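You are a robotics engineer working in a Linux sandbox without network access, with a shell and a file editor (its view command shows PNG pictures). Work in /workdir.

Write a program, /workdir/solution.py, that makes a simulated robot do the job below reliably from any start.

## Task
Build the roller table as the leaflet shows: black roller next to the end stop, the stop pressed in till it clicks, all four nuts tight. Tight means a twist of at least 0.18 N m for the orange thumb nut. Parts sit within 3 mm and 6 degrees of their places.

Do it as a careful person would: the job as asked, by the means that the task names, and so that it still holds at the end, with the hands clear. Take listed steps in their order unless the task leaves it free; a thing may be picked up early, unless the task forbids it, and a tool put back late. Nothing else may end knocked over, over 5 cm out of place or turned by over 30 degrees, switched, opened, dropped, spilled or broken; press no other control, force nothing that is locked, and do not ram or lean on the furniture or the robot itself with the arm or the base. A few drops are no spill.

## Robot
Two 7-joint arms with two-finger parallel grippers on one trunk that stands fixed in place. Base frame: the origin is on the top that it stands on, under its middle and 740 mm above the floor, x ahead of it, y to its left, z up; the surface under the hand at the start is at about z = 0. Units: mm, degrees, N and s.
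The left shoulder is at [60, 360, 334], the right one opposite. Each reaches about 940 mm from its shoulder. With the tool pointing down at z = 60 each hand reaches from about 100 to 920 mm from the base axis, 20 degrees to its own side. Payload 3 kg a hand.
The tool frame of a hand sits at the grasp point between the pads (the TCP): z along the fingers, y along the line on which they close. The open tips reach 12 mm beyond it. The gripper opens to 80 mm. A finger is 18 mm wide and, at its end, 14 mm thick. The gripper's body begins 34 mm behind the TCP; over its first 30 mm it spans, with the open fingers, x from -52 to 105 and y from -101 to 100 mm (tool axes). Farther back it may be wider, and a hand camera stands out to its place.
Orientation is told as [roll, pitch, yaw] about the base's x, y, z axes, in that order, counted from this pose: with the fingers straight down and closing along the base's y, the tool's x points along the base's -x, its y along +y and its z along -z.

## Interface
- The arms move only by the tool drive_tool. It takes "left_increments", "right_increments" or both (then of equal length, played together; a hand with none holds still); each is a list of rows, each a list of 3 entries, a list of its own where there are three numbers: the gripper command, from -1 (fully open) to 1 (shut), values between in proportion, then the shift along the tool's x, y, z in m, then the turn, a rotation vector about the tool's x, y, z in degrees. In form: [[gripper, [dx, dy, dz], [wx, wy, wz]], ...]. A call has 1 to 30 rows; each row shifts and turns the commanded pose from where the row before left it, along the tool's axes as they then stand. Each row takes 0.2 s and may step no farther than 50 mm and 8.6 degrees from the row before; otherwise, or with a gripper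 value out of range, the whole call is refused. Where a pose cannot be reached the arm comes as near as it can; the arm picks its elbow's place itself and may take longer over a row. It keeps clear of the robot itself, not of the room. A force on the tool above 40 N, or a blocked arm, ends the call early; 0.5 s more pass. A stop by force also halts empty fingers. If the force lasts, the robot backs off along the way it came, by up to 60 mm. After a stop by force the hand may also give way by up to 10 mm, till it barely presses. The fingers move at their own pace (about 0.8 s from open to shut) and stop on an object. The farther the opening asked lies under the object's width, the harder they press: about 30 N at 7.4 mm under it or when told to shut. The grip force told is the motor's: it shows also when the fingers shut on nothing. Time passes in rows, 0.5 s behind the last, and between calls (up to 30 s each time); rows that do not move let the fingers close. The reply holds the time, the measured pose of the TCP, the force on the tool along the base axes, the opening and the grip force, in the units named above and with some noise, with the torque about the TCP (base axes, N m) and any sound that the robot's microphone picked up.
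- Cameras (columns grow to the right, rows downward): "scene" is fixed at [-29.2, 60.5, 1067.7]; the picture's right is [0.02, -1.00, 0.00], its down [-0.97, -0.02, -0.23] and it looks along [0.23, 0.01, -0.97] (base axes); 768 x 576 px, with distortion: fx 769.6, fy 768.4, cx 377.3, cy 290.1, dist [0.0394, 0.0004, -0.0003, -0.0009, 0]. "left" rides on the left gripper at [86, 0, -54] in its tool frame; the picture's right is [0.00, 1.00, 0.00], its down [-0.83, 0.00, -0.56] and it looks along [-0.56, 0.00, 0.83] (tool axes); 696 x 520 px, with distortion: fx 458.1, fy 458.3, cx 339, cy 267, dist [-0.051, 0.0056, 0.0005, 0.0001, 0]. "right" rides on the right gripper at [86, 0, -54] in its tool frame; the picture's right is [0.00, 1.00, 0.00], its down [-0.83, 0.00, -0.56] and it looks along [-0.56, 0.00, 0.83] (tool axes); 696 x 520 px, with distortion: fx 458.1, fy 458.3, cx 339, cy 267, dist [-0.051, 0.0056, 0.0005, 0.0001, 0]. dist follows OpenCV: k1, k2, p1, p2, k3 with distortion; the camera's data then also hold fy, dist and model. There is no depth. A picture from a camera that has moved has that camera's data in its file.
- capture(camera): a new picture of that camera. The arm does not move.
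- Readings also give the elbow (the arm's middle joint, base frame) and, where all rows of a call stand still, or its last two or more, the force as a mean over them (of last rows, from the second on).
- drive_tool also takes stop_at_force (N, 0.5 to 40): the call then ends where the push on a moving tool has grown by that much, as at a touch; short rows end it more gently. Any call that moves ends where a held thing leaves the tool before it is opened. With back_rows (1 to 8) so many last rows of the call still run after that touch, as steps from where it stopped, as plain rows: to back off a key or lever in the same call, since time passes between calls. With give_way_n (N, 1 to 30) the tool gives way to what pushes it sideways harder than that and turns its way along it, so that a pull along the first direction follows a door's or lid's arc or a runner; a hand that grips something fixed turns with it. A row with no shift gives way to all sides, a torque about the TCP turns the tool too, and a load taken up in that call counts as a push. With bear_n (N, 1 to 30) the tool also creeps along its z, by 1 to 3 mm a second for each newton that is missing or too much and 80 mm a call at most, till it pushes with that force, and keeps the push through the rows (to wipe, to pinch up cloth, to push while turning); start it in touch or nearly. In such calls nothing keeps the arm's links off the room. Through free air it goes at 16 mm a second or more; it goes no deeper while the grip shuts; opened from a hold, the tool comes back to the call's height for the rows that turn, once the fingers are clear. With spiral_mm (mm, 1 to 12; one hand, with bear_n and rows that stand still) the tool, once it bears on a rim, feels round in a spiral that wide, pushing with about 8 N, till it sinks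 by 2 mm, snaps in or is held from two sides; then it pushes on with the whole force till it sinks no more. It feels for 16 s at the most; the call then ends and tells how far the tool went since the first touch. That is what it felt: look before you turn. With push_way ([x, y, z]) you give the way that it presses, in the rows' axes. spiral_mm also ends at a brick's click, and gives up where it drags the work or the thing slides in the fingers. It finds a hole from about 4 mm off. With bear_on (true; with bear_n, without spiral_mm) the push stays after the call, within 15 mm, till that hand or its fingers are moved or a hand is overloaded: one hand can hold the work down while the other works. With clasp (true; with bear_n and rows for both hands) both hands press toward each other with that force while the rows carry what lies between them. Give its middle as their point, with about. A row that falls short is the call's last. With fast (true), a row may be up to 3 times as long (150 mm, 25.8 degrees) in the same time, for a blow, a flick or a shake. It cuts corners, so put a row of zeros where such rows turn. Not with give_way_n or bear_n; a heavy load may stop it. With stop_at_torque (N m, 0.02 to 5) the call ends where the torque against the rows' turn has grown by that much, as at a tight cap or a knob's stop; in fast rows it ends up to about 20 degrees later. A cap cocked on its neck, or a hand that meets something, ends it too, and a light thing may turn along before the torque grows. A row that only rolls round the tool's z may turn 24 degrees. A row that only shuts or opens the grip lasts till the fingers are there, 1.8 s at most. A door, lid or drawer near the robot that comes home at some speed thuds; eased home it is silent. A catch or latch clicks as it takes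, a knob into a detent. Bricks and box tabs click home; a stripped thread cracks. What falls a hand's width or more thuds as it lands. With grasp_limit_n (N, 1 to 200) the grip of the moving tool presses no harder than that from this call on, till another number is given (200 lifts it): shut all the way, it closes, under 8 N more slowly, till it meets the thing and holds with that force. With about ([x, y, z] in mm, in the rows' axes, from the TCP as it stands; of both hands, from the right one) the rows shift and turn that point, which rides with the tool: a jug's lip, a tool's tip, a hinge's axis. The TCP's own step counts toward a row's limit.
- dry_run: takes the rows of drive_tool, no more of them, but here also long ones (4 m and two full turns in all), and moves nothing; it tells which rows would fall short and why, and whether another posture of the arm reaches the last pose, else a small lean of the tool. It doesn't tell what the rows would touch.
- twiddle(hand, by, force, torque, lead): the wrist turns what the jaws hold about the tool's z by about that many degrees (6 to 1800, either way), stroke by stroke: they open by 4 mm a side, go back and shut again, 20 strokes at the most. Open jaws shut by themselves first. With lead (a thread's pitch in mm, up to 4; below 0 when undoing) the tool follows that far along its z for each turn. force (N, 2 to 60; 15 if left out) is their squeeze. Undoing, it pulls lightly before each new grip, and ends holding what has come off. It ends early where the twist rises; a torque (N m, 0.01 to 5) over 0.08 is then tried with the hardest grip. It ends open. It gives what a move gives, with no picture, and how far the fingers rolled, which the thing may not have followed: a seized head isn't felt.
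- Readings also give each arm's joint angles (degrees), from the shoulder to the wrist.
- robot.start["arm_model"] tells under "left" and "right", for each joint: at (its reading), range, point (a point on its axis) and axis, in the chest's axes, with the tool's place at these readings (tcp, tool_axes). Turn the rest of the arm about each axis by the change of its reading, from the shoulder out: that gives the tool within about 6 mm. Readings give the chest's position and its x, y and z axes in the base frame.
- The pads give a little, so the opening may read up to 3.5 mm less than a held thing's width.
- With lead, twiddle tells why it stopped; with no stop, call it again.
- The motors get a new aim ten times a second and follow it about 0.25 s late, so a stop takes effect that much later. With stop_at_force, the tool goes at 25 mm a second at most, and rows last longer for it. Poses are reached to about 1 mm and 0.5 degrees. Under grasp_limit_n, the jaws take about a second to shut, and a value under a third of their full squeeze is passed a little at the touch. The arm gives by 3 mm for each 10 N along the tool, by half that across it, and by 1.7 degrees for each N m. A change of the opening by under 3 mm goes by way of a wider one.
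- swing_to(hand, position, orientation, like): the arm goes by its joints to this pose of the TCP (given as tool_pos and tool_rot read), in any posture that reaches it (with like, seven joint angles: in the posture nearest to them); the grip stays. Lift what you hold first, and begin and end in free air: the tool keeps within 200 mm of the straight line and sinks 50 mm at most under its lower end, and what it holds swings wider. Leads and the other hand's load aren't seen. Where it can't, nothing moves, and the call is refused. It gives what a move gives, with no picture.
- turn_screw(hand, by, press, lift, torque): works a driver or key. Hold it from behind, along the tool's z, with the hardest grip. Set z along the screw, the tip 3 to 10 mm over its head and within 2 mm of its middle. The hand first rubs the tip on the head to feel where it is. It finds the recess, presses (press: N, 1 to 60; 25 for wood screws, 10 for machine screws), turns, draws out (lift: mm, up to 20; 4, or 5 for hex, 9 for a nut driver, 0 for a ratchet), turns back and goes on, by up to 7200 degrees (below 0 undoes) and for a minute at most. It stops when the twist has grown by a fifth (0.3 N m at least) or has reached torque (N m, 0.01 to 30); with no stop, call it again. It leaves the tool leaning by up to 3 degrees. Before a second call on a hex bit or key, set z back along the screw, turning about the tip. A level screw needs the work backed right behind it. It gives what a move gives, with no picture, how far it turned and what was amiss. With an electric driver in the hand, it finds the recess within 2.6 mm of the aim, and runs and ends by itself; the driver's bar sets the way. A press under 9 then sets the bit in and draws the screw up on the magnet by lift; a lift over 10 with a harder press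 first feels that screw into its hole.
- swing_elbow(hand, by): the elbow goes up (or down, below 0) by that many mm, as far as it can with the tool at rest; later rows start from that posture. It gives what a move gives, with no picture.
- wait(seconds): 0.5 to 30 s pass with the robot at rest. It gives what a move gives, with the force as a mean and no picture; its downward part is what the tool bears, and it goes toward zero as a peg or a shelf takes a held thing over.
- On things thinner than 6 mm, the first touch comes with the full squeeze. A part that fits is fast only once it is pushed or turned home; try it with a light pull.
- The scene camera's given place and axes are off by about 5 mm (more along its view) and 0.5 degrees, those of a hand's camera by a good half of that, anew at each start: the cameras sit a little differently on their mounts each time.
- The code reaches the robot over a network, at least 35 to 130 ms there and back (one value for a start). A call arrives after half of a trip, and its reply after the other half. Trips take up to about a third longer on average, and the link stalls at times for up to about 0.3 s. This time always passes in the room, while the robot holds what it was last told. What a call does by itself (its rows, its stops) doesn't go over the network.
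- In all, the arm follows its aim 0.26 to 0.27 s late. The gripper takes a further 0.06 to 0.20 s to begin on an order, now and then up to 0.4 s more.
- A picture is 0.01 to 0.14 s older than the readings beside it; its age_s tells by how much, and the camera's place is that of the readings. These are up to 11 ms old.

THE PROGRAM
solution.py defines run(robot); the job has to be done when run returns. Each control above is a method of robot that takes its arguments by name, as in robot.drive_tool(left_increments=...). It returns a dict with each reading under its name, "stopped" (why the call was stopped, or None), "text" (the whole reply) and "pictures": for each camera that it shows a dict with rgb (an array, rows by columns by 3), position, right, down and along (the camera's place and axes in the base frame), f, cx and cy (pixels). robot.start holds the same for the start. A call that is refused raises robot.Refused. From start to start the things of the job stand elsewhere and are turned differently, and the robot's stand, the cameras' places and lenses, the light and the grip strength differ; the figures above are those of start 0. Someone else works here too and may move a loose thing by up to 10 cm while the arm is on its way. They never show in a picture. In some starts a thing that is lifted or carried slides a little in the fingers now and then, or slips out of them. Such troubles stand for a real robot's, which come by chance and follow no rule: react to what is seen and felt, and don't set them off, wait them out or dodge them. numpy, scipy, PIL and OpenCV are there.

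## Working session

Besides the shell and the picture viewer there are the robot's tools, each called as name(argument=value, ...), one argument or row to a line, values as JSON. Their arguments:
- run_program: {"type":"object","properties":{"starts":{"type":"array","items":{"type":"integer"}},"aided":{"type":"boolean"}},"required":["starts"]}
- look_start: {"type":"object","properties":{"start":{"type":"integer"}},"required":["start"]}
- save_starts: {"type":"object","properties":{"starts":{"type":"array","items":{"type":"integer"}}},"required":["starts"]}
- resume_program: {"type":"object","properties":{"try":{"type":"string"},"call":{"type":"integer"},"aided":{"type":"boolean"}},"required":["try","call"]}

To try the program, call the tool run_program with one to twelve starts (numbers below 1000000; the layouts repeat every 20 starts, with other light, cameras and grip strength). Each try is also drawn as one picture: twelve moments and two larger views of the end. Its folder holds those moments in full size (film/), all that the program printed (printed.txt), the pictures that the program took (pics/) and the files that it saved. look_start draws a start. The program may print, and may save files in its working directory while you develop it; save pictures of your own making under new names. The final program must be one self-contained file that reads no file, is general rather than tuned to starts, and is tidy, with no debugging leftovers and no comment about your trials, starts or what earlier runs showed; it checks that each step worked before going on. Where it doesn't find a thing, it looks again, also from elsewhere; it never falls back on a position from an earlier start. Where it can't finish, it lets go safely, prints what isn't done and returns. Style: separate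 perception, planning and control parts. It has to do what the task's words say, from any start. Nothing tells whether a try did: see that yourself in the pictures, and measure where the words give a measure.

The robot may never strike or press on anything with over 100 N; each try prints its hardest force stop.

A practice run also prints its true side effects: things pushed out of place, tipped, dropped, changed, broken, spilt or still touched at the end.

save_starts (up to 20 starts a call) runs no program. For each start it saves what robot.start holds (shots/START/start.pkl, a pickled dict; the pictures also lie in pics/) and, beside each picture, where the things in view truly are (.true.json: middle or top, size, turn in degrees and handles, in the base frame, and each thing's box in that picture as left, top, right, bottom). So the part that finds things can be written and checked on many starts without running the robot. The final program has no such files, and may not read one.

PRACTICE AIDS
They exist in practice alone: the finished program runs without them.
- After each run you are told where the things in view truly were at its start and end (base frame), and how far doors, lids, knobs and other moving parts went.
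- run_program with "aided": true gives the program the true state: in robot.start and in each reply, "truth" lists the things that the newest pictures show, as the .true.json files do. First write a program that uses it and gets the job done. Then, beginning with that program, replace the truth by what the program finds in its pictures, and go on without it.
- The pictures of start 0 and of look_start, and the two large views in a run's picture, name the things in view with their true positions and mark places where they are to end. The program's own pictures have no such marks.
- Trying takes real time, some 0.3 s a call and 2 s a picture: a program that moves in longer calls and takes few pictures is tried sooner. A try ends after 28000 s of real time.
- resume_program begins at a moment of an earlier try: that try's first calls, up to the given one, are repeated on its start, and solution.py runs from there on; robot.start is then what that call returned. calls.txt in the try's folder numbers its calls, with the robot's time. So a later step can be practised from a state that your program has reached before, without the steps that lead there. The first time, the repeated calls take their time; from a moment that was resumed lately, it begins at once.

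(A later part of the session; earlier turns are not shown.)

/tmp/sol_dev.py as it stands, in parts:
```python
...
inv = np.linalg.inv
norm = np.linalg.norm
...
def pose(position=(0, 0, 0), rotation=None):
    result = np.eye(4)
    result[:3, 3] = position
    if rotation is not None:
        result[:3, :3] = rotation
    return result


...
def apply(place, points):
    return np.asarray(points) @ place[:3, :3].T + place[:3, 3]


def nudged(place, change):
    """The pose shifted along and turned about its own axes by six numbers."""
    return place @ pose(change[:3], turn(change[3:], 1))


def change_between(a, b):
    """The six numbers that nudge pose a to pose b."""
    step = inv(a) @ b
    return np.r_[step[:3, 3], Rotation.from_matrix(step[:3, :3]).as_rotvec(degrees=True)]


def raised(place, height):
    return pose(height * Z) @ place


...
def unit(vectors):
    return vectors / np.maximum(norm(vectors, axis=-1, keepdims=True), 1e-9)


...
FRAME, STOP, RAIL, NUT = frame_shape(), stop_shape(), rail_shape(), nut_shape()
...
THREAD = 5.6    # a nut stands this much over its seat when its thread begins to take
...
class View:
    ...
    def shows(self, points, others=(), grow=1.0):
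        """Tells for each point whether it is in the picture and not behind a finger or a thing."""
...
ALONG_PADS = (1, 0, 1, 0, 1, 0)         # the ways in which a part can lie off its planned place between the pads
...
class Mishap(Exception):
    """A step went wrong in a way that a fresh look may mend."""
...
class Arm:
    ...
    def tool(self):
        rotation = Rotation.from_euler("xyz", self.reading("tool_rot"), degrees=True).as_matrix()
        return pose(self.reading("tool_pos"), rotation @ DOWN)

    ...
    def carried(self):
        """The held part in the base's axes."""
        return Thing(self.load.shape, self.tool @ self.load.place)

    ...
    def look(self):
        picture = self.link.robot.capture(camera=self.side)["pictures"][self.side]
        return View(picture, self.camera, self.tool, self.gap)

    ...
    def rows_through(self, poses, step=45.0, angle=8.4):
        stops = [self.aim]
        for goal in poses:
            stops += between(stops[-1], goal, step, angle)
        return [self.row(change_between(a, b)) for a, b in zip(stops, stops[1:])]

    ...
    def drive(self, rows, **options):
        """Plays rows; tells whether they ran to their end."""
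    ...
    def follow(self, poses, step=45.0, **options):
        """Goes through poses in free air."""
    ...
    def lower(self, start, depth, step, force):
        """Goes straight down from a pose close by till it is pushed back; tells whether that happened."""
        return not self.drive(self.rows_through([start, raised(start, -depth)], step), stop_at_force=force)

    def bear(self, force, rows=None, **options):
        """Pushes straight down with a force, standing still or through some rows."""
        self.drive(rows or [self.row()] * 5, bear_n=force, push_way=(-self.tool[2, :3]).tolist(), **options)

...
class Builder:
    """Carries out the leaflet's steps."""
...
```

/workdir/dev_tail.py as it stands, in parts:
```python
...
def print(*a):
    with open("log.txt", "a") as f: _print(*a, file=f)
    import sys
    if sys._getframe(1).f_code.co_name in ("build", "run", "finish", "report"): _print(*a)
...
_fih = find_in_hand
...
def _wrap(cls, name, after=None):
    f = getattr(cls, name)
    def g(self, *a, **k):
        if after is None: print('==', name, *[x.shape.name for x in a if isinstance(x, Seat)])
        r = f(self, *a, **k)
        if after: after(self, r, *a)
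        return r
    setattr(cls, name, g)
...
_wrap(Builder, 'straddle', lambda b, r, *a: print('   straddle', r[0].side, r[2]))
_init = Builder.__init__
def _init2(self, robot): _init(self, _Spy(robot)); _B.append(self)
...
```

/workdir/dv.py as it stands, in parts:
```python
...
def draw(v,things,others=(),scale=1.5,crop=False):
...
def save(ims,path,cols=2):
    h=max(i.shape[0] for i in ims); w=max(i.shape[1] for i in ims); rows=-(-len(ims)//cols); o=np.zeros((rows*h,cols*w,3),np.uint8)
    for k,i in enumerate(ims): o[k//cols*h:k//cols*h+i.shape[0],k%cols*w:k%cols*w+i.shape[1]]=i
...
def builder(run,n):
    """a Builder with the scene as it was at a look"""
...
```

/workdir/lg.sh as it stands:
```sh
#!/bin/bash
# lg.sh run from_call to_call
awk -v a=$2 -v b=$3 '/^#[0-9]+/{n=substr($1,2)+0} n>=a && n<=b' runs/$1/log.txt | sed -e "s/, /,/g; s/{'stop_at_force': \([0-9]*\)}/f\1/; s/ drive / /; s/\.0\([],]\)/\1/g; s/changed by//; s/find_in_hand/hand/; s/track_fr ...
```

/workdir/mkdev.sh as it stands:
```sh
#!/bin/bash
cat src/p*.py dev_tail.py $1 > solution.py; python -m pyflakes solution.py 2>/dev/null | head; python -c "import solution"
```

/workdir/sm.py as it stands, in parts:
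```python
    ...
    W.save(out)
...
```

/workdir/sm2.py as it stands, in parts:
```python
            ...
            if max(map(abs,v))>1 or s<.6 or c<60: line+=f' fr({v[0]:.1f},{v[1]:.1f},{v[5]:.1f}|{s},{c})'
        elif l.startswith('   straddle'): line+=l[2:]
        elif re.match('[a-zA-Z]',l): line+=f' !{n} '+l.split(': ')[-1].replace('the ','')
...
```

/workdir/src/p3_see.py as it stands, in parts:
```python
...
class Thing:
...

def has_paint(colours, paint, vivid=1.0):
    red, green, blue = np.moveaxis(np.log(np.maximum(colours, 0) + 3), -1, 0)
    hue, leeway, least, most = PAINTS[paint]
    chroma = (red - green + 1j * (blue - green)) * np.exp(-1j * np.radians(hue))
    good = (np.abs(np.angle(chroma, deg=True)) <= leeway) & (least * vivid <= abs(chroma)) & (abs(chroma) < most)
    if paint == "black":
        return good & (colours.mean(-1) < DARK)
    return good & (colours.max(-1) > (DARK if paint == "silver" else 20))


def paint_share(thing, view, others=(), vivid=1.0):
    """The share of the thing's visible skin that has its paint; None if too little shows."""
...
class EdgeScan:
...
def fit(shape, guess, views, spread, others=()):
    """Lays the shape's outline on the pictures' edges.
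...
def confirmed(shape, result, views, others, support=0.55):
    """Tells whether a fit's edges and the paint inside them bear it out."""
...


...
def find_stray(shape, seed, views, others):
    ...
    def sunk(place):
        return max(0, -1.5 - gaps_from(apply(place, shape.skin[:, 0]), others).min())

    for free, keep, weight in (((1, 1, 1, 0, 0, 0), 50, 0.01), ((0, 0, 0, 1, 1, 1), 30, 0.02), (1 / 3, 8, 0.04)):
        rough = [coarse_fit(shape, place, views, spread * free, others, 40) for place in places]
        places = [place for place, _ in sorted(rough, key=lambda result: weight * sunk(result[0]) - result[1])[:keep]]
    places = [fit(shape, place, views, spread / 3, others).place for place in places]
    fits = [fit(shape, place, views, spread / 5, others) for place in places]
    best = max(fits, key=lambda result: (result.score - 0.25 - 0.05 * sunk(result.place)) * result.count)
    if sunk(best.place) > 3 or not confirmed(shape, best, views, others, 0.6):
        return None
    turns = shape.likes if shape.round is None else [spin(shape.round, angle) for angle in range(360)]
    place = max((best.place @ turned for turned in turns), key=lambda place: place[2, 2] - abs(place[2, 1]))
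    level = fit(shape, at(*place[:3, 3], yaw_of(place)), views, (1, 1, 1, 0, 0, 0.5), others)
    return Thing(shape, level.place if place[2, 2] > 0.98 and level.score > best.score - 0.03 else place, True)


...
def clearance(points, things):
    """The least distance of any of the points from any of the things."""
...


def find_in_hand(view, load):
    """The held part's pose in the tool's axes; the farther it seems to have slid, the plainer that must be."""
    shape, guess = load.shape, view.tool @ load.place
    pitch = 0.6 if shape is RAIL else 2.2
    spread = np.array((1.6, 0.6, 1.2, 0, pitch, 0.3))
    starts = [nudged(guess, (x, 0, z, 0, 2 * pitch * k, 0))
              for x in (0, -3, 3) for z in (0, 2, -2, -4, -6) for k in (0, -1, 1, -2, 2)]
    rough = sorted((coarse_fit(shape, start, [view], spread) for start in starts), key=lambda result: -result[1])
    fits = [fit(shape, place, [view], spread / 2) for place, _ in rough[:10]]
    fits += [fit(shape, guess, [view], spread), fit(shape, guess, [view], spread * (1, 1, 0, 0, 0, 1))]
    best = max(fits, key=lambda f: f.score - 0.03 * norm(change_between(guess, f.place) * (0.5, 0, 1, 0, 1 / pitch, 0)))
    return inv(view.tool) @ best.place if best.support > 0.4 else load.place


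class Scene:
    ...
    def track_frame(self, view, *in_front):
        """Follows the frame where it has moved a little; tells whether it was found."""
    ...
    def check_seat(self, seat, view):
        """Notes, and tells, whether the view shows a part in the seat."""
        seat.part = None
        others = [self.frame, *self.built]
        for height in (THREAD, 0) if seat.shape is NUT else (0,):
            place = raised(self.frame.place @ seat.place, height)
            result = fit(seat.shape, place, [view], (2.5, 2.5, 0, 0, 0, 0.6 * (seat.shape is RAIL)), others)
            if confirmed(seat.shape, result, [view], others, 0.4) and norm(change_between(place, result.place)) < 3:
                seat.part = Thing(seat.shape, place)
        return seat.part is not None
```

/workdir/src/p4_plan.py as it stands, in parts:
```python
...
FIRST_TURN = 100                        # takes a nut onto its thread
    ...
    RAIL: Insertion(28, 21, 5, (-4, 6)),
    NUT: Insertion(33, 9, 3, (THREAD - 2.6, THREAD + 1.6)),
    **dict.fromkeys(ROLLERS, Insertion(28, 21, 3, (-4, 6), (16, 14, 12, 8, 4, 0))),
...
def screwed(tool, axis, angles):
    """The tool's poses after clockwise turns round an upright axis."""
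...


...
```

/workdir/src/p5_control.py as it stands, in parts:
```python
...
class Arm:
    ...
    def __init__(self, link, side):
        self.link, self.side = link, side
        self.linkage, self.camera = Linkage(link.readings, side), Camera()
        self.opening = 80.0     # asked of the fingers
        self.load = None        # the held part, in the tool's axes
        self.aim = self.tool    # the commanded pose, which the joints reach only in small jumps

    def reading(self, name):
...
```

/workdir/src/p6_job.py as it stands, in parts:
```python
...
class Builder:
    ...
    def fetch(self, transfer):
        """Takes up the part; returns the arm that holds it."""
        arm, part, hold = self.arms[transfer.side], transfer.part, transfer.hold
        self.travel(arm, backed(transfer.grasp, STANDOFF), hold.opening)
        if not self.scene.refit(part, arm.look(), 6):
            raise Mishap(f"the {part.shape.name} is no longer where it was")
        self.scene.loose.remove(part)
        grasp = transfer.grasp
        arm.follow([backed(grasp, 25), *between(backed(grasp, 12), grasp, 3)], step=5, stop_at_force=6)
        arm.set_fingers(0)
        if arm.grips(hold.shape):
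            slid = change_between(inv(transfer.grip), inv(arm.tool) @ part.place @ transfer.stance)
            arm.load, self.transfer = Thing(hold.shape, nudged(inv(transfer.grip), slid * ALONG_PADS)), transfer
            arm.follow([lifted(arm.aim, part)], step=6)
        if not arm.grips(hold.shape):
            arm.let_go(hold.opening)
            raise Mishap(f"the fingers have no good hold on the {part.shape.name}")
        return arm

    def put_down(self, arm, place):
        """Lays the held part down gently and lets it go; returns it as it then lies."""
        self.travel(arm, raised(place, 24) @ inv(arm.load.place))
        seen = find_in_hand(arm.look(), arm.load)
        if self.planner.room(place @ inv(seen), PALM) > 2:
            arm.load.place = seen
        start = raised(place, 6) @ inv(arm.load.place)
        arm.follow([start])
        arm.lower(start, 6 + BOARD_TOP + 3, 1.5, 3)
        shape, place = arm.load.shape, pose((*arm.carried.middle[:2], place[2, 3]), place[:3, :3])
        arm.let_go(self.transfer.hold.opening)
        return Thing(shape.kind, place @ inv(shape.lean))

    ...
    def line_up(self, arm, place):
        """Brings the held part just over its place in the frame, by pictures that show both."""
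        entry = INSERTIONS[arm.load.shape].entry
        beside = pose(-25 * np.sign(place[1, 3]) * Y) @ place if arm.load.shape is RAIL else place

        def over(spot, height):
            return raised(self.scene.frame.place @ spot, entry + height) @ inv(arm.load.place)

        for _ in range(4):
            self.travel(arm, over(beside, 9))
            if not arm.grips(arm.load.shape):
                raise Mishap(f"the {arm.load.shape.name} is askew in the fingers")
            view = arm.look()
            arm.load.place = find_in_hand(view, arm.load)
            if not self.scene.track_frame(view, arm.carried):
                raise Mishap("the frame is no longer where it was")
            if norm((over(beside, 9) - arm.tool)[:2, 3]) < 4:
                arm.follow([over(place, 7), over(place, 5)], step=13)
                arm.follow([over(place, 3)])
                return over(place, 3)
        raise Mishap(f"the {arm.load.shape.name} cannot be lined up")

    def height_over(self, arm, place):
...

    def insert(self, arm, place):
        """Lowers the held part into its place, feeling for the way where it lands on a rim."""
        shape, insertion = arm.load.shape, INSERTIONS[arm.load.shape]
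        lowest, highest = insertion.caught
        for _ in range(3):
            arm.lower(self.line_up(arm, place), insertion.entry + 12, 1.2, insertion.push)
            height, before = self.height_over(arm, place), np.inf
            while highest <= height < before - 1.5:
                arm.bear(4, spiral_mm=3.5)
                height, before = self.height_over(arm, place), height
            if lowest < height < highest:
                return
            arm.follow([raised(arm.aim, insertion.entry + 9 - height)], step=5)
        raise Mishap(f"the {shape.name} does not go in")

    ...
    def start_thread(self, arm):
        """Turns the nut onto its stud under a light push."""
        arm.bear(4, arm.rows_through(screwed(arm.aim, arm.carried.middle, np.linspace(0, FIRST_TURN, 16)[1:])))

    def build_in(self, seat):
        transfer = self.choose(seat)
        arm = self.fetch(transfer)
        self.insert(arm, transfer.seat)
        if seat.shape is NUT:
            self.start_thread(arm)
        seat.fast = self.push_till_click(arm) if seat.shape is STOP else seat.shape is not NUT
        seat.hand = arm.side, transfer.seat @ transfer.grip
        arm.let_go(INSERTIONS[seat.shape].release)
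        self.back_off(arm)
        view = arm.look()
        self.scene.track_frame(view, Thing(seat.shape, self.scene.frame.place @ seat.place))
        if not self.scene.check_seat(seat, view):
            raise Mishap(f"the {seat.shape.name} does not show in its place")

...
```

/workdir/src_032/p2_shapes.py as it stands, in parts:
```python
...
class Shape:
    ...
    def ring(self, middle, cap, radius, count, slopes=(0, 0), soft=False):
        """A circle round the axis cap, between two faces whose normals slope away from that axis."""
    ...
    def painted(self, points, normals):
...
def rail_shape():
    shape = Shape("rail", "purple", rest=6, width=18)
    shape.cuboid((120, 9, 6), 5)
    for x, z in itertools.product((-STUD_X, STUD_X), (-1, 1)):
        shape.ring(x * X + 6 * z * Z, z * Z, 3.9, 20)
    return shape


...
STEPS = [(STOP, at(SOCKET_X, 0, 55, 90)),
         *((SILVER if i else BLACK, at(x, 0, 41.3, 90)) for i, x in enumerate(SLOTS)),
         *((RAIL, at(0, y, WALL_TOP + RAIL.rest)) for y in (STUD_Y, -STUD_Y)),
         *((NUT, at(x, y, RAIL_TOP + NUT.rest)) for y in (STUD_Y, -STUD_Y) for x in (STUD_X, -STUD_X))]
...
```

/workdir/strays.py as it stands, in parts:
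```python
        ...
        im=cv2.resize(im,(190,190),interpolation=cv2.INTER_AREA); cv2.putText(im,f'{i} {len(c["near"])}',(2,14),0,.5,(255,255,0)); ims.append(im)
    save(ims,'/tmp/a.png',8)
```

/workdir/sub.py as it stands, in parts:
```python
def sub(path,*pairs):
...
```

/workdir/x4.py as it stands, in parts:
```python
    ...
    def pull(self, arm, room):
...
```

```bash
cd /workdir && cp -r src src_033 && cat > v.py <<'EOF'
from sub import sub
sub('src/p3_see.py',
('''def has_paint(colours, paint, vivid=1.0):
    red,''','''def has_paint(colours, paint, vivid=1.0):
    """Tells which colours are those of a paint; the less vivid they may be, the less sure is their hue."""
    red,'''),
('''    good = (np.abs(np.angle(chroma, deg=True)) <= leeway) & (least * vivid <= abs(chroma)) & (abs(chroma) < most)
''','''    leeway += 22 * max(0, 1 - vivid)
    good = (np.abs(np.angle(chroma, deg=True)) <= leeway) & (least * vivid <= abs(chroma)) & (abs(chroma) < most)
'''),
('''    if sunk(best.place) > 3 or not confirmed(shape, best, views, others, 0.6):
        return None
''','''    apart = sunk(best.place) <= 3 and clearance(best.place[None, :3, 3], others) > 2
    if not (apart and confirmed(shape, best, views, others, 0.6)):
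        return None
'''),
('''    return inv(view.tool) @ best.place if best.support > 0.4 else load.place
''','''    if best.support < 0.4:
        return load.place
    return inv(view.tool) @ (plainest(guess, best.place, view) if shape is NUT else best.place)


def plainest(guess, place, view):
    """One view hardly tells how far off a small part is; along that sight, it has either slid down or not at all."""
    sight, change = apply(inv(guess), view.place[:3, 3]), change_between(guess, place)
    slid, beside = (change[:3] - sight * change[axis] / sight[axis] for axis in (0, 2))
    return nudged(guess, np.r_[slid if slid[2] < -0.7 else beside, change[3:]])
'''),
('''        others = [self.frame, *self.built]
        for height in (THREAD, 0) if seat.shape is NUT else (0,):
            place = raised(self.frame.place @ seat.place, height)
            result = fit(seat.shape, place, [view], (2.5, 2.5, 0, 0, 0, 0.6 * (seat.shape is RAIL)), others)
            if confirmed(seat.shape, result, [view], others, 0.4) and norm(change_between(place, result.place)) < 3:
                seat.part = Thing(seat.shape, place)
        return seat.part is not None
''','''        others = [self.frame, *self.built]
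        for height in (0, THREAD / 2, THREAD) if seat.shape is NUT else (0,):
            place = raised(self.frame.place @ seat.place, height)
            result = fit(seat.shape, place, [view], (2.5, 2.5, 0, 0, 0, 0.6 * (seat.shape is RAIL)), others)
            if confirmed(seat.shape, result, [view], others, 0.4) and norm(change_between(place, result.place)) < 3:
                seat.part = Thing(seat.shape, place)
        return seat.part is not None
'''))
sub('src/p4_plan.py',('(THREAD - 2.6, THREAD + 1.6)','(THREAD - 2.6, THREAD + 1.4)'))
sub('src/p6_job.py',
('''        for _ in range(3):
            arm.lower(self.line_up(arm, place), insertion.entry + 12, 1.2, insertion.push)
            height, before = self.height_over(arm, place), np.inf
            while highest <= height < before - 1.5:
''','''        for failures in range(3):
            arm.lower(self.line_up(arm, place), insertion.entry + 12, 1.2, insertion.push)
            height, before = self.height_over(arm, place), np.inf
            while highest - 2 * failures <= height < before - 1.5:
'''),
('''            if lowest < height < highest:
                return
            arm.follow([raised(arm.aim, insertion.entry + 9 - height)], step=5)
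''','''            if lowest < height < highest and (shape is not NUT or self.start_thread(arm)):
                return
            arm.follow([raised(arm.aim, insertion.entry + 9 - self.height_over(arm, place))], step=5)
'''),
('''        """Turns the nut onto its stud under a light push."""
        arm.bear(4, arm.rows_through(screwed(arm.aim, arm.carried.middle, np.linspace(0, FIRST_TURN, 16)[1:])))
''','''        """Turns the nut onto its stud under a light push; tells whether it then withstands a light pull."""
        arm.bear(4, arm.rows_through(screwed(arm.aim, arm.carried.middle, np.linspace(0, FIRST_TURN, 16)[1:])))
        before = arm.tool[2, 3]
        arm.drive(arm.rows_through([raised(arm.aim, 5)], 0.5), stop_at_force=7)
        return arm.tool[2, 3] < before + 1.5
'''),
('''        if seat.shape is NUT:
            self.start_thread(arm)
''',''),
('''        view = arm.look()
        self.scene.track_frame(view, Thing(seat.shape, self.scene.frame.place @ seat.place))
        if not self.scene.check_seat(seat, view):
            raise Mishap(f"the {seat.shape.name} does not show in its place")
''','''        self.see_seated(arm, seat)

    def see_seated(self, arm, seat):
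        """Makes sure that a part is in its seat, and follows the frame in the same picture."""
        view = arm.look()
        self.scene.track_frame(view, Thing(seat.shape, self.scene.frame.place @ seat.place))
        if not self.scene.check_seat(seat, view):
            raise Mishap(f"the {seat.shape.name} does not show in its place")
'''),
('''        view = arm.look()
        if not (self.scene.track_frame(view) and self.scene.check_seat(seat, view)):
            raise Mishap("the end stop is no longer in its socket")
''','''        self.see_seated(arm, seat)
'''),
('''        view = arm.look()
        if not (self.scene.track_frame(view) and self.scene.check_seat(seat, view)):
            raise Mishap("the nut is no longer on its stud")
''','''        self.see_seated(arm, seat)
'''))
EOF
python v.py && cat > v.py <<'EOF'
from dv import *
for run,n in (('033_start45',714),('032_start29',167)):
    b,v=builder(run,n); sc=b.scene
    print(run,v.m['built'],[t.shape.name for t in sc.built])
    for k in (v.m['built']-1,v.m['built']):
        if k<len(sc.seats):
            seat=sc.seats[k]; keep=seat.part
            print(k,seat.shape.name,sc.track_frame(v),sc.check_seat(seat,v), paint_share(Thing(seat.shape,raised(sc.frame.place@seat.place,THREAD*(seat.shape is NUT))),v,[],0.35)); seat.part=keep
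EOF
python v.py
```

```text
033_start45 13 ['end stop', 'black roller', 'silver roller', 'silver roller', 'silver roller', 'silver roller', 'silver roller', 'rail', 'rail', 'nut', 'nut', 'nut', 'nut']
12 nut True True 1.0
032_start29 8 ['end stop', 'black roller', 'silver roller', 'silver roller', 'silver roller', 'silver roller', 'silver roller', 'rail']
7 rail True False 1.0
8 rail True False None
```

```bash
cd /workdir && ./lg.sh 032_start29 160 176 170; cat > v.py <<'EOF'
from dv import *
b,v=builder('032_start29',167); sc=b.scene
for k in (7,8):
    seat=sc.seats[k]; place=sc.frame.place@seat.place
    r=fit(seat.shape,place,[v],(2.5,2.5,0,0,0,.6),[sc.frame,*[t for t in sc.built if t is not seat.part]])
    print(v.m['n'],k,r.support,r.count,change_between(place,r.place))
save([draw(v,[Thing(RAIL,sc.frame.place@sc.seats[7].place),Thing(RAIL,sc.frame.place@sc.seats[8].place)],scale=1)],'/tmp/a.png',1)
EOF
python v.py
```

```text
#160 329.8 r15  [263.4,69.1,94.4] [-0.2,14.8,100.9] F [0.6,-0.2,-0.5] T 0.02 gap 17.5 q [33,132,-13]  
#161 look
   fit hand rail [-0.48,-0.35,0.37,-0,0.2,0] 0.75 50
   fit frame [-0.11,-0.22,-0,-0,0,0.15] 0.88 143
#162 331.6 r4  [240.2,63,91.9] [0.2,14.9,100.9] F [-0.4,0.8,0.1] T 0.0 gap 17.5 q [35,135,-11]  
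#163 332.7 r2  [239.7,64.3,90.3] [0.2,14.9,101] F [-0.3,0.1,0.2] T 0.0 gap 17.5 q [34,134,-11]  
#164 338.3 r29 f5 [238.9,63.5,66.2] [0.2,14.9,101] F [-0.5,-0.8,0.2] T -0.01 gap 17.5 q [32,134,-8] row 25: touch 
   height 0.37
#165 339.3 r1  [238.1,63,66.1] [0.2,14.9,101] F [-0.5,-0.5,-0.8] T -0.02 gap 28.6 q [32,134,-8]  
#166 341.3 r7  [237.9,70.8,106.8] [0.1,14.7,101] F [-0.4,0.2,0.3] T -0.01 gap 28.6 q [36,134,-12]  
#167 look
   fit frame [-0.17,0.01,-0,-0,0,-0] 0.99 69
   fit check_seat rail [0.69,-0.91,0,-0,-0,0] 0.78 68
rail: the rail does not show in its place
== recover
#168 342.5 r1  [237.9,70.8,106.6] [0.1,14.8,101] F [1.2,-0.3,0.2] T 0.02 gap 32.4 q [36,134,-12]  
#169 344.7 r8  [235.9,77.6,148.9] [0.1,14.7,101] F [-0.6,0.6,0.1] T 0.01 gap 32.4 q [39,133,-16]  
#170 346.6 swing r0  [235.8,77.5,149.3] [0.1,14.5,101] F [-0.2,-0.2,0.6] T 0.0 gap 32.4 q [1,134,-24]  
#171 352.3 r23  [350.2,131.3,339.2] [-0.2,33.9,-0.2] F [-0.6,0.2,0.2] T 0.03 gap 79.7 q [-7,95,45]  
#172 look
   fit frame [0.09,-0.56,-0,0,-0,0.17] 0.53 347
   fit frame [0.2,-2.74,-0,-0,-0,0.14] 0.49 358
   fit check_seat rail [-0.53,-1.28,-0,-0,-0,0.06] 0.92 95
   scene fra:269,145,0/-79 lea:413,32,0/-98 nut:206,-286,18/9 nut:206,-231,18/45 nut:262,-286,18/79 nut:262,-231,18/24 [[-0.91,-2.23,-0.81,-0.43,0.18,-0.26],[1.13,-0.11,1
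== build_in nut
   plan None 0
   plan None 0
   plan None 0
   plan None 0
== relay
#173 dry every row is in reach
   plan (0,'right',4.5,[262,-231,18],[1.7,0,7.2],[0,25,0],[329,-175,18],0,(25.5,-7.5),[-0,25,69]) 53
#174 366.0 r16  [268.9,-210.4,72.7] [0,25.2,69.2] F [-0.6,-0.5,-0.7] T -0.01 gap 41.9 q [-10,166,-11]  
#175 367.1 r2  [270.2,-208.6,69.4] [0,25.2,69.2] F [0.7,0.6,0] T -0.04 gap 41.9 q [-10,165,-11]  
#176 look
   fit refit nut [-1.07,-0.06,-0,0,0,0] 0.0 83
nut: the nut is no longer where it was
== recover
167 7 0.9375 16 [ 0.01  1.4   0.    0.   -0.   -0.35]
167 8 0.7794117647058824 68 [ 0.64 -0.91  0.   -0.   -0.    0.01]
```

```bash
cd /workdir && cat > v.py <<'EOF'
from dv import *
b,v=builder('032_start29',167); sc=b.scene
seat=sc.seats[8]; place=sc.frame.place@seat.place
oth=[sc.frame,*sc.built]
r=fit(seat.shape,place,[v],(2.5,2.5,0,0,0,.6),oth)
t=Thing(RAIL,r.place)
print(paint_share(t,v,oth,.35),paint_share(t,v,[],.35), confirmed(RAIL,r,[v],oth,.4))
pts=apply(t.place,RAIL.skin[:,0]); nr=RAIL.skin[:,1]@t.place[:3,:3].T
f=(unit(v.place[:3,3]-pts)*nr).sum(1); print(np.c_[RAIL.skin[:,0],f,v.shows(pts,oth)][f>0.4])
EOF
python v.py
```

```text
None None False
[[-60.    -3.6    6.     0.52   0.  ]
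 [  0.    -3.6    6.     0.66   0.  ]
 [ 60.    -3.6    6.     0.84   1.  ]
 [-60.     3.6    6.     0.52   0.  ]
 [  0.     3.6    6.     0.65   0.  ]
 [ 60.     3.6    6.     0.84   1.  ]]
```

View /tmp/a.png

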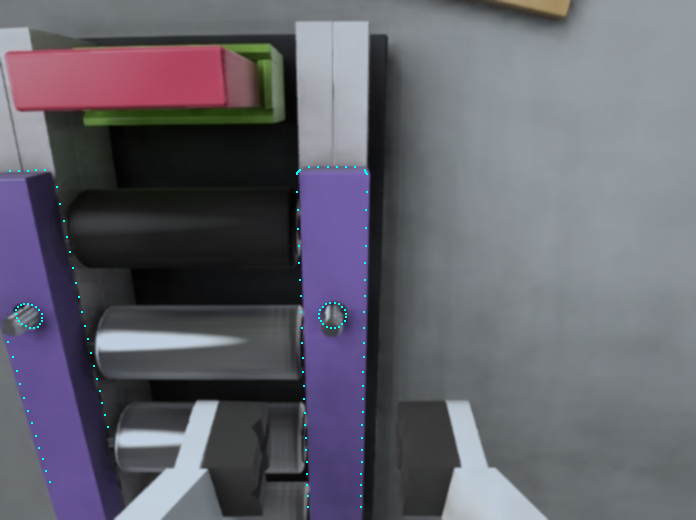

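```bash
cd /workdir && cat > v.py <<'EOF'
from sub import sub
sub('src/p2_shapes.py',('''        shape.ring(x * X + 6 * z * Z, z * Z, 3.9, 20)
''','''        shape.ring(x * X + 6 * z * Z, z * Z, 3.9, 20)
        shape.painted([(x + beside, 0, 6 * z) for beside in (-12, 12)], z * Z)
'''))
EOF
python v.py; cat > v.py <<'EOF'
from dv import *
b,v=builder('032_start29',167); sc=b.scene
print(sc.check_seat(sc.seats[8],v))
EOF
python v.py; cat > x10.py <<'EOF'

STEPS[:] = STEPS[-6:]
_lu = Builder.line_up
_K = [0]
def _lu2(self, arm, place):
    p = _lu(self, arm, place)
    if arm.load.shape is NUT:
        _K[0] += 1
        if _K[0] % 2:
            a = _K[0] * 1.3; d = (2.0, 2.6, 3.2, 2.3)[_K[0] // 2 % 4]
            p = pose((d * np.cos(a), d * np.sin(a), 0)) @ p; arm.follow([p]); arm.load.place = pose((0, 0, 2.0)) @ arm.load.place
            print('   spoiled', d)
    return p
Builder.line_up = _lu2
def _t(self, seat): seat.fast = True
Builder.tighten = _t
_wrap(Builder, 'start_thread', lambda b, r, *a: print('   held', r))
EOF
./mkdev.sh x10.py; awk 'length>120' src/*.py
```

```text
True
```

run_program(
  starts=[46],
)

```text
start 46: the program ran to its end; ended at 831 s after 292 calls; force stops 7, the hardest at 49 N; side effects: none; picture: runs/036_start46/film.png
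truly, at the start (base frame, mm): roller table frame middle [310.0, 143.0, 36.0], turned -94.0 degrees; silver roller middle [283.0, 543.0, 21.0], turned -87.0 degrees; silver roller middle [286.0, 479.0, 21.0], turned -87.0 degrees; silver roller middle [289.0, 416.0, 21.0], turned -87.0 degrees; silver roller middle [292.0, 352.0, 21.0], turned -87.0 degrees; silver roller middle [230.0, -76.0, 21.0], turned -90.0 degrees; black brake roller middle [230.0, -136.0, 21.0], turned -90.0 degrees; purple guide rail middle [353.0, 450.0, 14.0], turned -87.0 degrees; purple guide rail middle [329.0, -176.0, 14.0], turned -90.0 degrees; orange thumb nut middle [205.0, -231.0, 16.0], turned -90.0 degrees; orange thumb nut middle [205.0, -286.0, 16.0], turned -90.0 degrees; orange thumb nut middle [261.0, -231.0, 16.0], turned -90.0 degrees; orange thumb nut middle [261.0, -286.0, 16.0], turned -90.0 degrees; pink end stop middle [233.0, -182.0, 33.0], turned -90.0 degrees; leaflet middle [502.0, 85.0, 133.0], turned -89.0 degrees; right parts board of the roller table middle [263.0, -176.0, 8.0], turned -90.0 degrees
truly, at the end (base frame, mm): roller table frame middle [309.0, 142.0, 36.0], turned -94.0 degrees; silver roller middle [283.0, 543.0, 21.0], turned -87.0 degrees; silver roller middle [286.0, 479.0, 21.0], turned -87.0 degrees; silver roller middle [289.0, 416.0, 21.0], turned -87.0 degrees; silver roller middle [292.0, 352.0, 21.0], turned -87.0 degrees; silver roller middle [229.0, -76.0, 21.0], turned -90.0 degrees; black brake roller middle [229.0, -136.0, 21.0], turned -90.0 degrees; purple guide rail middle [354.0, 153.0, 56.0], turned 85.0 degrees; purple guide rail middle [266.0, 158.0, 56.0], turned -95.0 degrees; orange thumb nut middle [204.0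, -231.0, 16.0], turned -90.0 degrees; orange thumb nut middle [204.0, -286.0, 16.0], turned -90.0 degrees; orange thumb nut middle [348.0, 73.0, 75.0], turned -172.0 degrees; orange thumb nut middle [260.0, -286.0, 16.0], turned -90.0 degrees; pink end stop middle [231.0, -181.0, 33.0], turned -90.0 degrees; left parts board of the roller table middle [287.0, 448.0, 8.0], turned -87.0 degrees; green cloth middle [458.0, -706.0, 15.0]
nut: the right hand was stopped on its way
nut: the right hand was stopped on its way
nut: the right hand was stopped on its way
nut: the nut does not go in
nut: the nut is no longer where it was
nut: the right hand was stopped on its way
nut: the right hand was stopped on its way
nut: the right hand was stopped on its way
nut: the right hand was stopped on its way
nut: the right hand was stopped on its way
nut: the right hand was stopped on its way
nut: the right hand was stopped on its way
nut: the right hand was stopped on its way
Giving up: the right hand was stopped on its way
Not done: nut, nut, nut
```

```bash
cd /workdir && grep -n "spoiled" runs/036_start46/log.txt | head; n=$(grep -B3 -m1 spoiled runs/036_start46/log.txt | grep -o '^#[0-9]*' | tail -1 | tr -d '#'); ./lg.sh 036_start46 $((n-12)) $((n+60)) 190
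```

```text
227:   spoiled 2.0
258:   spoiled 2.6
#134 look
   stray nut [329,-174,18] -> ([328,-173.9,17.7],[0.05,0,1],168) 5
#135 dry every row is in reach
   plan (0,'right',0.7,[328,-174,18],[0,0,4.5],[0,0,0],[80,44,72],0,(25.5,-7.5),[0,-3,168]) 14
#136 347.6 r19  [330.9,-174.5,72] [0,-3,168.1] F [0.1,-0.4,-0.1] T 0.02 gap 42.1 q [3,167,-142]  
#137 look
   fit refit nut [0.71,0.39,-0,0,0,0] 0.88 96
#138 350.8 r13 f6 [326.3,-173.8,21.2] [0,-3,168] F [0.4,-0.8,0.7] T -0.02 gap 42.1 q [7,164,-144]  
#139 351.8 r1  [326.3,-173.8,21.2] [0,-3,168] F [0.8,0.1,-0.5] T 0.02 gap 24.0 q [7,164,-144]  
#140 353.2 r4  [327.3,-174.9,32.8] [0,-3,168] F [0.3,-0.5,0.5] T -0.01 gap 24.0 q [6,165,-144]  
== insert
#141 356.7 r14  [349.8,70.9,94.9] [-0.1,-0.1,160.8] F [0.5,0.7,-0.2] T 0.02 gap 24.0 q [8,134,-101]  
#142 357.6 r2  [346.9,75,93.9] [-0.1,-0.1,160.8] F [0.1,-0.5,0.4] T 0.0 gap 24.0 q [8,133,-100]  
#143 look
   fit hand nut [0.16,0.14,0,0,3.02,0] 0.59 76
   fit frame [0.38,-0.03,0,0,-0,-0.03] 0.99 160
#144 359.2 r3  [346.3,75.7,88.9] [0.1,-3.5,160.9] F [0.1,-0.1,-0.2] T 0.01 gap 24.0 q [11,132,-105]  
#145 360.2 r2  [347.2,74.5,86.9] [-0.1,-3,160.9] F [0.6,-0.8,-0.5] T -0.03 gap 24.0 q [10,133,-105]  
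#146 361.1 r2  [347.1,76.3,87.1] [-0.1,-3,160.9] F [-0.2,0.9,-1.1] T 0.04 gap 24.0 q [10,132,-104]  
   spoiled 2.0
#147 362.8 r19 f3 [347.4,76,84.2] [0.1,-3.5,160.9] F [0.2,0.3,0] T -0.01 gap 24.0 q [10,132,-105] row 5: touch 
   height 6.72
#148 366.4 r15 {'bear_n': 4} [349.4,76.1,83.9] [-0.3,-3.8,60.9] F [0.1,-1.8,4.8] T 0.01 gap 23.5 q [-9,135,-11]  
#149 369.1 r11 f7 [349.4,75.1,88] [-0.2,-3.8,61.1] F [-0.1,-0.8,-0.1] T -0.01 gap 23.5 q [-9,135,-11]  
   held False
   height 10.52
#150 370.3 r3  [348,75.9,95.8] [-0.2,-3.8,61.1] F [0.2,0.3,0.7] T -0.01 gap 23.5 q [-10,135,-10]  
#151 374.6 r18  [347.1,73.9,94.7] [0.3,-3.4,160.7] F [-0.5,0,-0.7] T 0.01 gap 23.5 q [11,132,-105]  
#152 look
   fit hand nut [3.6,-0.02,-0,0,-0.99,-0] 0.25 73
   fit frame [-0.07,-0.09,0,0,-0,-0] 0.97 168
#153 376.4 r4  [351.2,72,94.8] [-0.1,-2.4,160.8] F [-0.5,-0.4,0.3] T 0.01 gap 23.5 q [10,133,-104]  
#154 look
   fit hand nut [0.29,-0.02,0,0,-3.04,-0] 0.34 72
   fit frame [0.39,-0.29,0,0,-0,0.01] 0.98 162
#155 377.9 r3  [351.1,72.3,91.5] [0.2,0.5,160.8] F [0.6,-0.6,-0.4] T -0.01 gap 23.5 q [8,133,-100]  
#156 378.9 r2  [351.2,72,88.7] [0.2,0.5,160.8] F [-0.5,0.6,0.7] T 0.0 gap 23.5 q [8,133,-100]  
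#157 381.1 r19 f3 [350.7,73.1,84] [-0.1,0.9,161.3] F [-0.1,-0.1,0.9] T 0.0 gap 23.5 q [7,133,-99] row 8: touch 
   height 6.31
#158 388.1 r5 {'bear_n': 4,'spiral_mm': 3.5} [347.5,74.2,80.6] [0.3,0.4,161.3] F [-1.2,-1,0.2] T 0.0 gap 23.4 q [8,133,-99] row 5: it sank and bears again,or is held from two sides ['the rig
   height 2.94
   height 2.94
#159 389.7 r5  [347.2,74.6,96.6] [0.4,0.4,161.3] F [0.4,0,-0.2] T -0.03 gap 23.4 q [9,133,-99]  
#160 391.1 r4  [350.6,72,96.3] [0.2,0.9,160.8] F [-0.5,0.1,0.1] T 0.01 gap 23.4 q [8,133,-99]  
#161 look
   fit hand nut [0.12,0.04,0,-0,-1.56,-0] 0.39 70
   fit frame [0.11,0.13,0,0,-0,-0.08] 0.98 157
#162 392.6 r3  [350.8,72.2,91.5] [0,2.2,160.8] F [0.3,0,-0.6] T -0.03 gap 23.4 q [7,133,-96]  
#163 393.6 r2  [351.2,72.2,88.9] [0,2.2,160.8] F [0.3,1.2,-0.6] T -0.04 gap 23.4 q [7,133,-96]  
#164 394.6 r2  [349.3,71.1,88.9] [0.1,2.2,160.8] F [-0.2,0.3,-0.4] T 0.01 gap 23.4 q [7,134,-96]  
   spoiled 2.6
#165 396.7 r19 f3 [348.2,71.2,83.9] [0.1,2.2,160.8] F [-0.6,-0.1,-0.5] T -0.01 gap 23.4 q [7,134,-96] row 8: touch 
   height 4.15
#166 403.9 r5 {'bear_n': 4,'spiral_mm': 3.5} [347.1,73.6,80.5] [0.4,1.8,161.2] F [1,1.1,1.5] T 0.01 gap 23.4 q [8,133,-96] row 5: it sank and bears again,or is held from two sides ['the righ
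   height 0.77
   height 0.77
#167 405.5 r5  [347.4,73.3,97.6] [0.5,1.8,161.3] F [-0.2,0.1,-0.1] T 0.04 gap 23.4 q [9,133,-97]  
nut: the nut does not go in
== recover
== put_down
#168 408.8 r13  [330.1,-173.2,49.1] [0.2,-0.3,167.9] F [-0.4,-0.9,0.4] T 0.01 gap 23.4 q [4,167,-129]  
#169 look
   fit hand nut [3.01,0.05,0,0,-0.55,-0] 0.28 68
#170 410.1 r2  [332.3,-173.8,32.8] [0,0.2,167.9] F [0.7,0.1,-0.3] T -0.01 gap 23.4 q [-0,166,-131]  
#171 412.9 r14 f3 [333,-176.9,20.8] [0,0.2,167.9] F [0.4,0.7,-0.1] T 0.0 gap 23.4 q [-1,165,-131] row 11: touch 
#172 414.1 r1  [333,-176.9,20.7] [0,0.2,167.9] F [-0.7,0.4,0.2] T 0.02 gap 41.7 q [-1,165,-131]  
#173 416.1 r7  [333.8,-177.2,61.2] [0,0.2,167.9] F [-0.1,-0.2,-0.6] T -0.02 gap 41.7 q [2,167,-132]  
#174 422.7 r30  [351.2,-170.3,340.6] [0.1,34.5,0] F [0.1,-0.2,0.5] T 0.02 gap 79.5 q [2,133,21]  
#175 423.5 r1  [351.3,-170.2,340.4] [0.1,34.5,0.1] F [0,0.8,-0.5] T -0.02 gap 79.5 q [2,133,21]  
#176 look
   fit frame [0.02,-0.05,0,0,-0,-0.37] 0.97 152
   fit refit nut [0.1,-0.03,-0,0,0,0] 0.97 94
   fit refit nut [0.11,-0.02,-0,0,-0,0] 0.96 93
   fit refit nut [0.03,0.01,-0,0,0,0] 0.96 93
== inspect
#177 426.1 r9  [373,-176.4,146.3] [0.1,34,0.2] F [1.2,-0.1,0.1] T 0.03 gap 79.5 q [3,141,14]  
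#178 look
#179 429.8 r15  [325.9,-151.9,151.1] [-0.1,4.9,-69.9] F [0.3,-0.3,-0.8] T -0.03 gap 79.5 q [14,168,92]  
#180 look
#181 433.3 r14  [328.8,-175.2,152.5] [0,15.1,0.2] F [-0.1,-0.7,-0.5] T 0.02 gap 79.5 q [2,160,22]  
#182 look
#183 437.4 r17  [334.6,-182.2,152.9] [0,14.9,70.2] F [0.3,-0.3,0.4] T -0.04 gap 79.5 q [-1,160,-25]  
#184 438.4 r2  [332,-180.4,153.9] [0,14.8,69.7] F [-0.3,-0.3,0.4] T 0.01 gap 79.5 q [-0,161,-24]  
#185 look
   stray nut [333,-177,20] -> ([334.3,-177.1,17.8],[0.05,0,1],160) 5
   scene fra:310,156,0/-95 lea:406,83,0/-89 nut:204,-286,18/57 nut:205,-231,18/34 nut:260,-286,18/45 nut:334,-177,18/160 [[1.45,0.13,-0.7,-0.07,0.08,-0.02],[-0.18,1.74,-2.89,0.2,0.07,-0.14]]
== build_in nut
#186 dry every row is in reach
   plan (0,'right',0.6,[334,-177,18],[0,0,4.5],[0,0,0],[80,44,72],0,(25.5,-7.5),[0,-3,160]) 14
#187 449.5 r18  [335,-178.1,71.7] [0.2,-2.6,160.1] F [-0.3,0.4,0.3] T -0.01 gap 41.5 q [-6,167,-136]  
#188 look
   fit refit nut [-4.58,1.86,0,-0,0,-0] 0.06 95
nut: the nut is no longer where it was
== recover
#189 450.9 r1  [335,-178.1,71.7] [0.2,-2.6,160.1] F [0.2,-0.1,0.9] T -0.03 gap 45.4 q [-6,167,-136]  
#190 452.8 r7  [337.1,-178.3,114.1] [0.2,-2.6,160.1] F [0.9,0.2,0.4] T -0.01 gap 45.4 q [-7,167,-130]  
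#191 458.7 r24  [349.6,-170.1,340] [-0.2,34.1,0] F [0.5,-0.4,-0.9] T 0.0 gap 79.6 q [-1,133,22]  
#192 look
   fit frame [0.06,-0.64,0,0,-0,0.05] 0.88 154
   fit refit nut [-0.27,0.06,-0,0,0,0] 0.96 94
   fit refit nut [-0.24,-0.09,-0,0,-0,0] 0.92 93
   fit refit nut [-0.19,0.01,-0,0,0,0] 0.97 93
== inspect
#193 461.6 r10  [343.5,-85.6,148.6] [0.1,34.1,0.1] F [-0.9,-0.4,-0.6] T -0.02 gap 79.6 q [5,138,22]  
#194 look
#195 464.7 r12  [303.4,-83.5,152.4] [0,15.1,-70.2] F [0.9,-0.2,-0.3] T -0.01 gap 79.6 q [13,164,83]  
#196 look
#197 468.3 r15  [278.3,-86.1,150.8] [0,5,0] F [-0.7,0.1,-0.6] T -0.05 gap 79.6 q [14,163,40]  
#198 look
#199 471.4 r12  [293.3,-109.8,150.4] [0.1,4.8,69.7] F [0.7,0,-0.7] T -0.02 gap 79.6 q [4,164,-20]  
#200 look
   stray nut [304,-86,20] -> ([304.6,-85.7,18.1],[-0,0,1],-23) 5
   scene fra:309,156,0/-95 lea:406,83,0/-89 nut:204,-286,18/57 nut:204,-231,18/34 nut:260,-286,18/45 nut:305,-86,18/-23 [[1.45,0.13,-0.7,-0.07,0.08,-0.02],[-0.18,1.74,-2.89,0.2,0.07,-0.14]]
== build_in nut
#201 483.4 r17  [379.2,-542.4,338.6] [-0.1,34,0] F [-0.2,0.4,0.2] T 0.0 gap 79.6 q [-25,129,-16]  
#202 484.4 r2  [380.9,-539.2,340.6] [-0.1,34,0.1] F [0.6,-0.3,0.8] T 0.01 gap 79.6 q [-25,128,-16]  
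#203 dry every row is in reach
   plan (0,'left',0,[305,-86,18],[0,0,4.5],[0,0,0],[80,44,72],0,(25.5,-7.5),[-0,0,-53]) 14
#204 490.9 l27  [301.4,-86.7,74.5] [-0.2,0.2,-52.8] F [-0.6,-0.7,0.4] T -0.02 gap 42.1 q [20,135,21]  
#205 491.9 l2  [304.8,-85.2,72.8] [0.2,-0.1,-53.3] F [-0.2,0.6,0.9] T -0.02 gap 42.1 q [19,135,21]  
#206 look
   fit refit nut [-0.16,0.21,-0,0,0,0] 0.91 95
```

```bash
cd /workdir && cat > v.py <<'EOF'
from sub import sub
sub('src/p3_see.py',
('def find_in_hand(view, load):','def find_in_hand(view, load, gripped):'),
('''    return inv(view.tool) @ (plainest(guess, best.place, view) if shape is NUT else best.place)
''','''    place = inv(view.tool) @ best.place
    return plainest(place, gripped, view.camera.mount[:3, 3]) if shape is NUT else place
'''),
('''def plainest(guess, place, view):
    """One view hardly tells how far off a small part is; along that sight, it has either slid down or not at all."""
    sight, change = apply(inv(guess), view.place[:3, 3]), change_between(guess, place)
''','''def plainest(place, gripped, eye):
    """One view hardly tells how far off a small part is: on that sight, it has slid down or kept its height."""
    sight, change = apply(inv(gripped), eye), change_between(gripped, place)
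'''),
('    return nudged(guess, np.r_[slid','    return nudged(gripped, np.r_[slid'))
sub('src/p5_control.py',
('''        self.load = None        # the held part, in the tool's axes
''','''        self.load = None        # the held part, in the tool's axes
        self.gripped = None     # its pose there when the fingers shut on it
'''))
sub('src/p6_job.py',
('''            arm.load, self.transfer = Thing(hold.shape, nudged(inv(transfer.grip), slid * ALONG_PADS)), transfer
''','''            arm.gripped = nudged(inv(transfer.grip), slid * ALONG_PADS)
            arm.load, self.transfer = Thing(hold.shape, arm.gripped), transfer
'''),
('seen = find_in_hand(arm.look(), arm.load)','seen = find_in_hand(arm.look(), arm.load, arm.gripped)'),
('arm.load.place = find_in_hand(view, arm.load)','arm.load.place = find_in_hand(view, arm.load, arm.gripped)'))
sub('dev_tail.py',('''def find_in_hand(view, load):
    p = _fih(view, load);''','''def find_in_hand(view, load, gripped):
    p = _fih(view, load, gripped);'''),
("_init = Builder.__init__","_wrap(Builder, 'start_thread', lambda b, r, *a: print('   held', r))\n_init = Builder.__init__"))
sub('sm2.py',("        elif l.startswith('   straddle')","        elif l.startswith('   held'): line+=' '+l.split()[-1][0]\n        elif l.startswith('   straddle')"))
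EOF
python v.py; ./mkdev.sh; awk 'length>120' src/*.py
```

```text
(no output)
```

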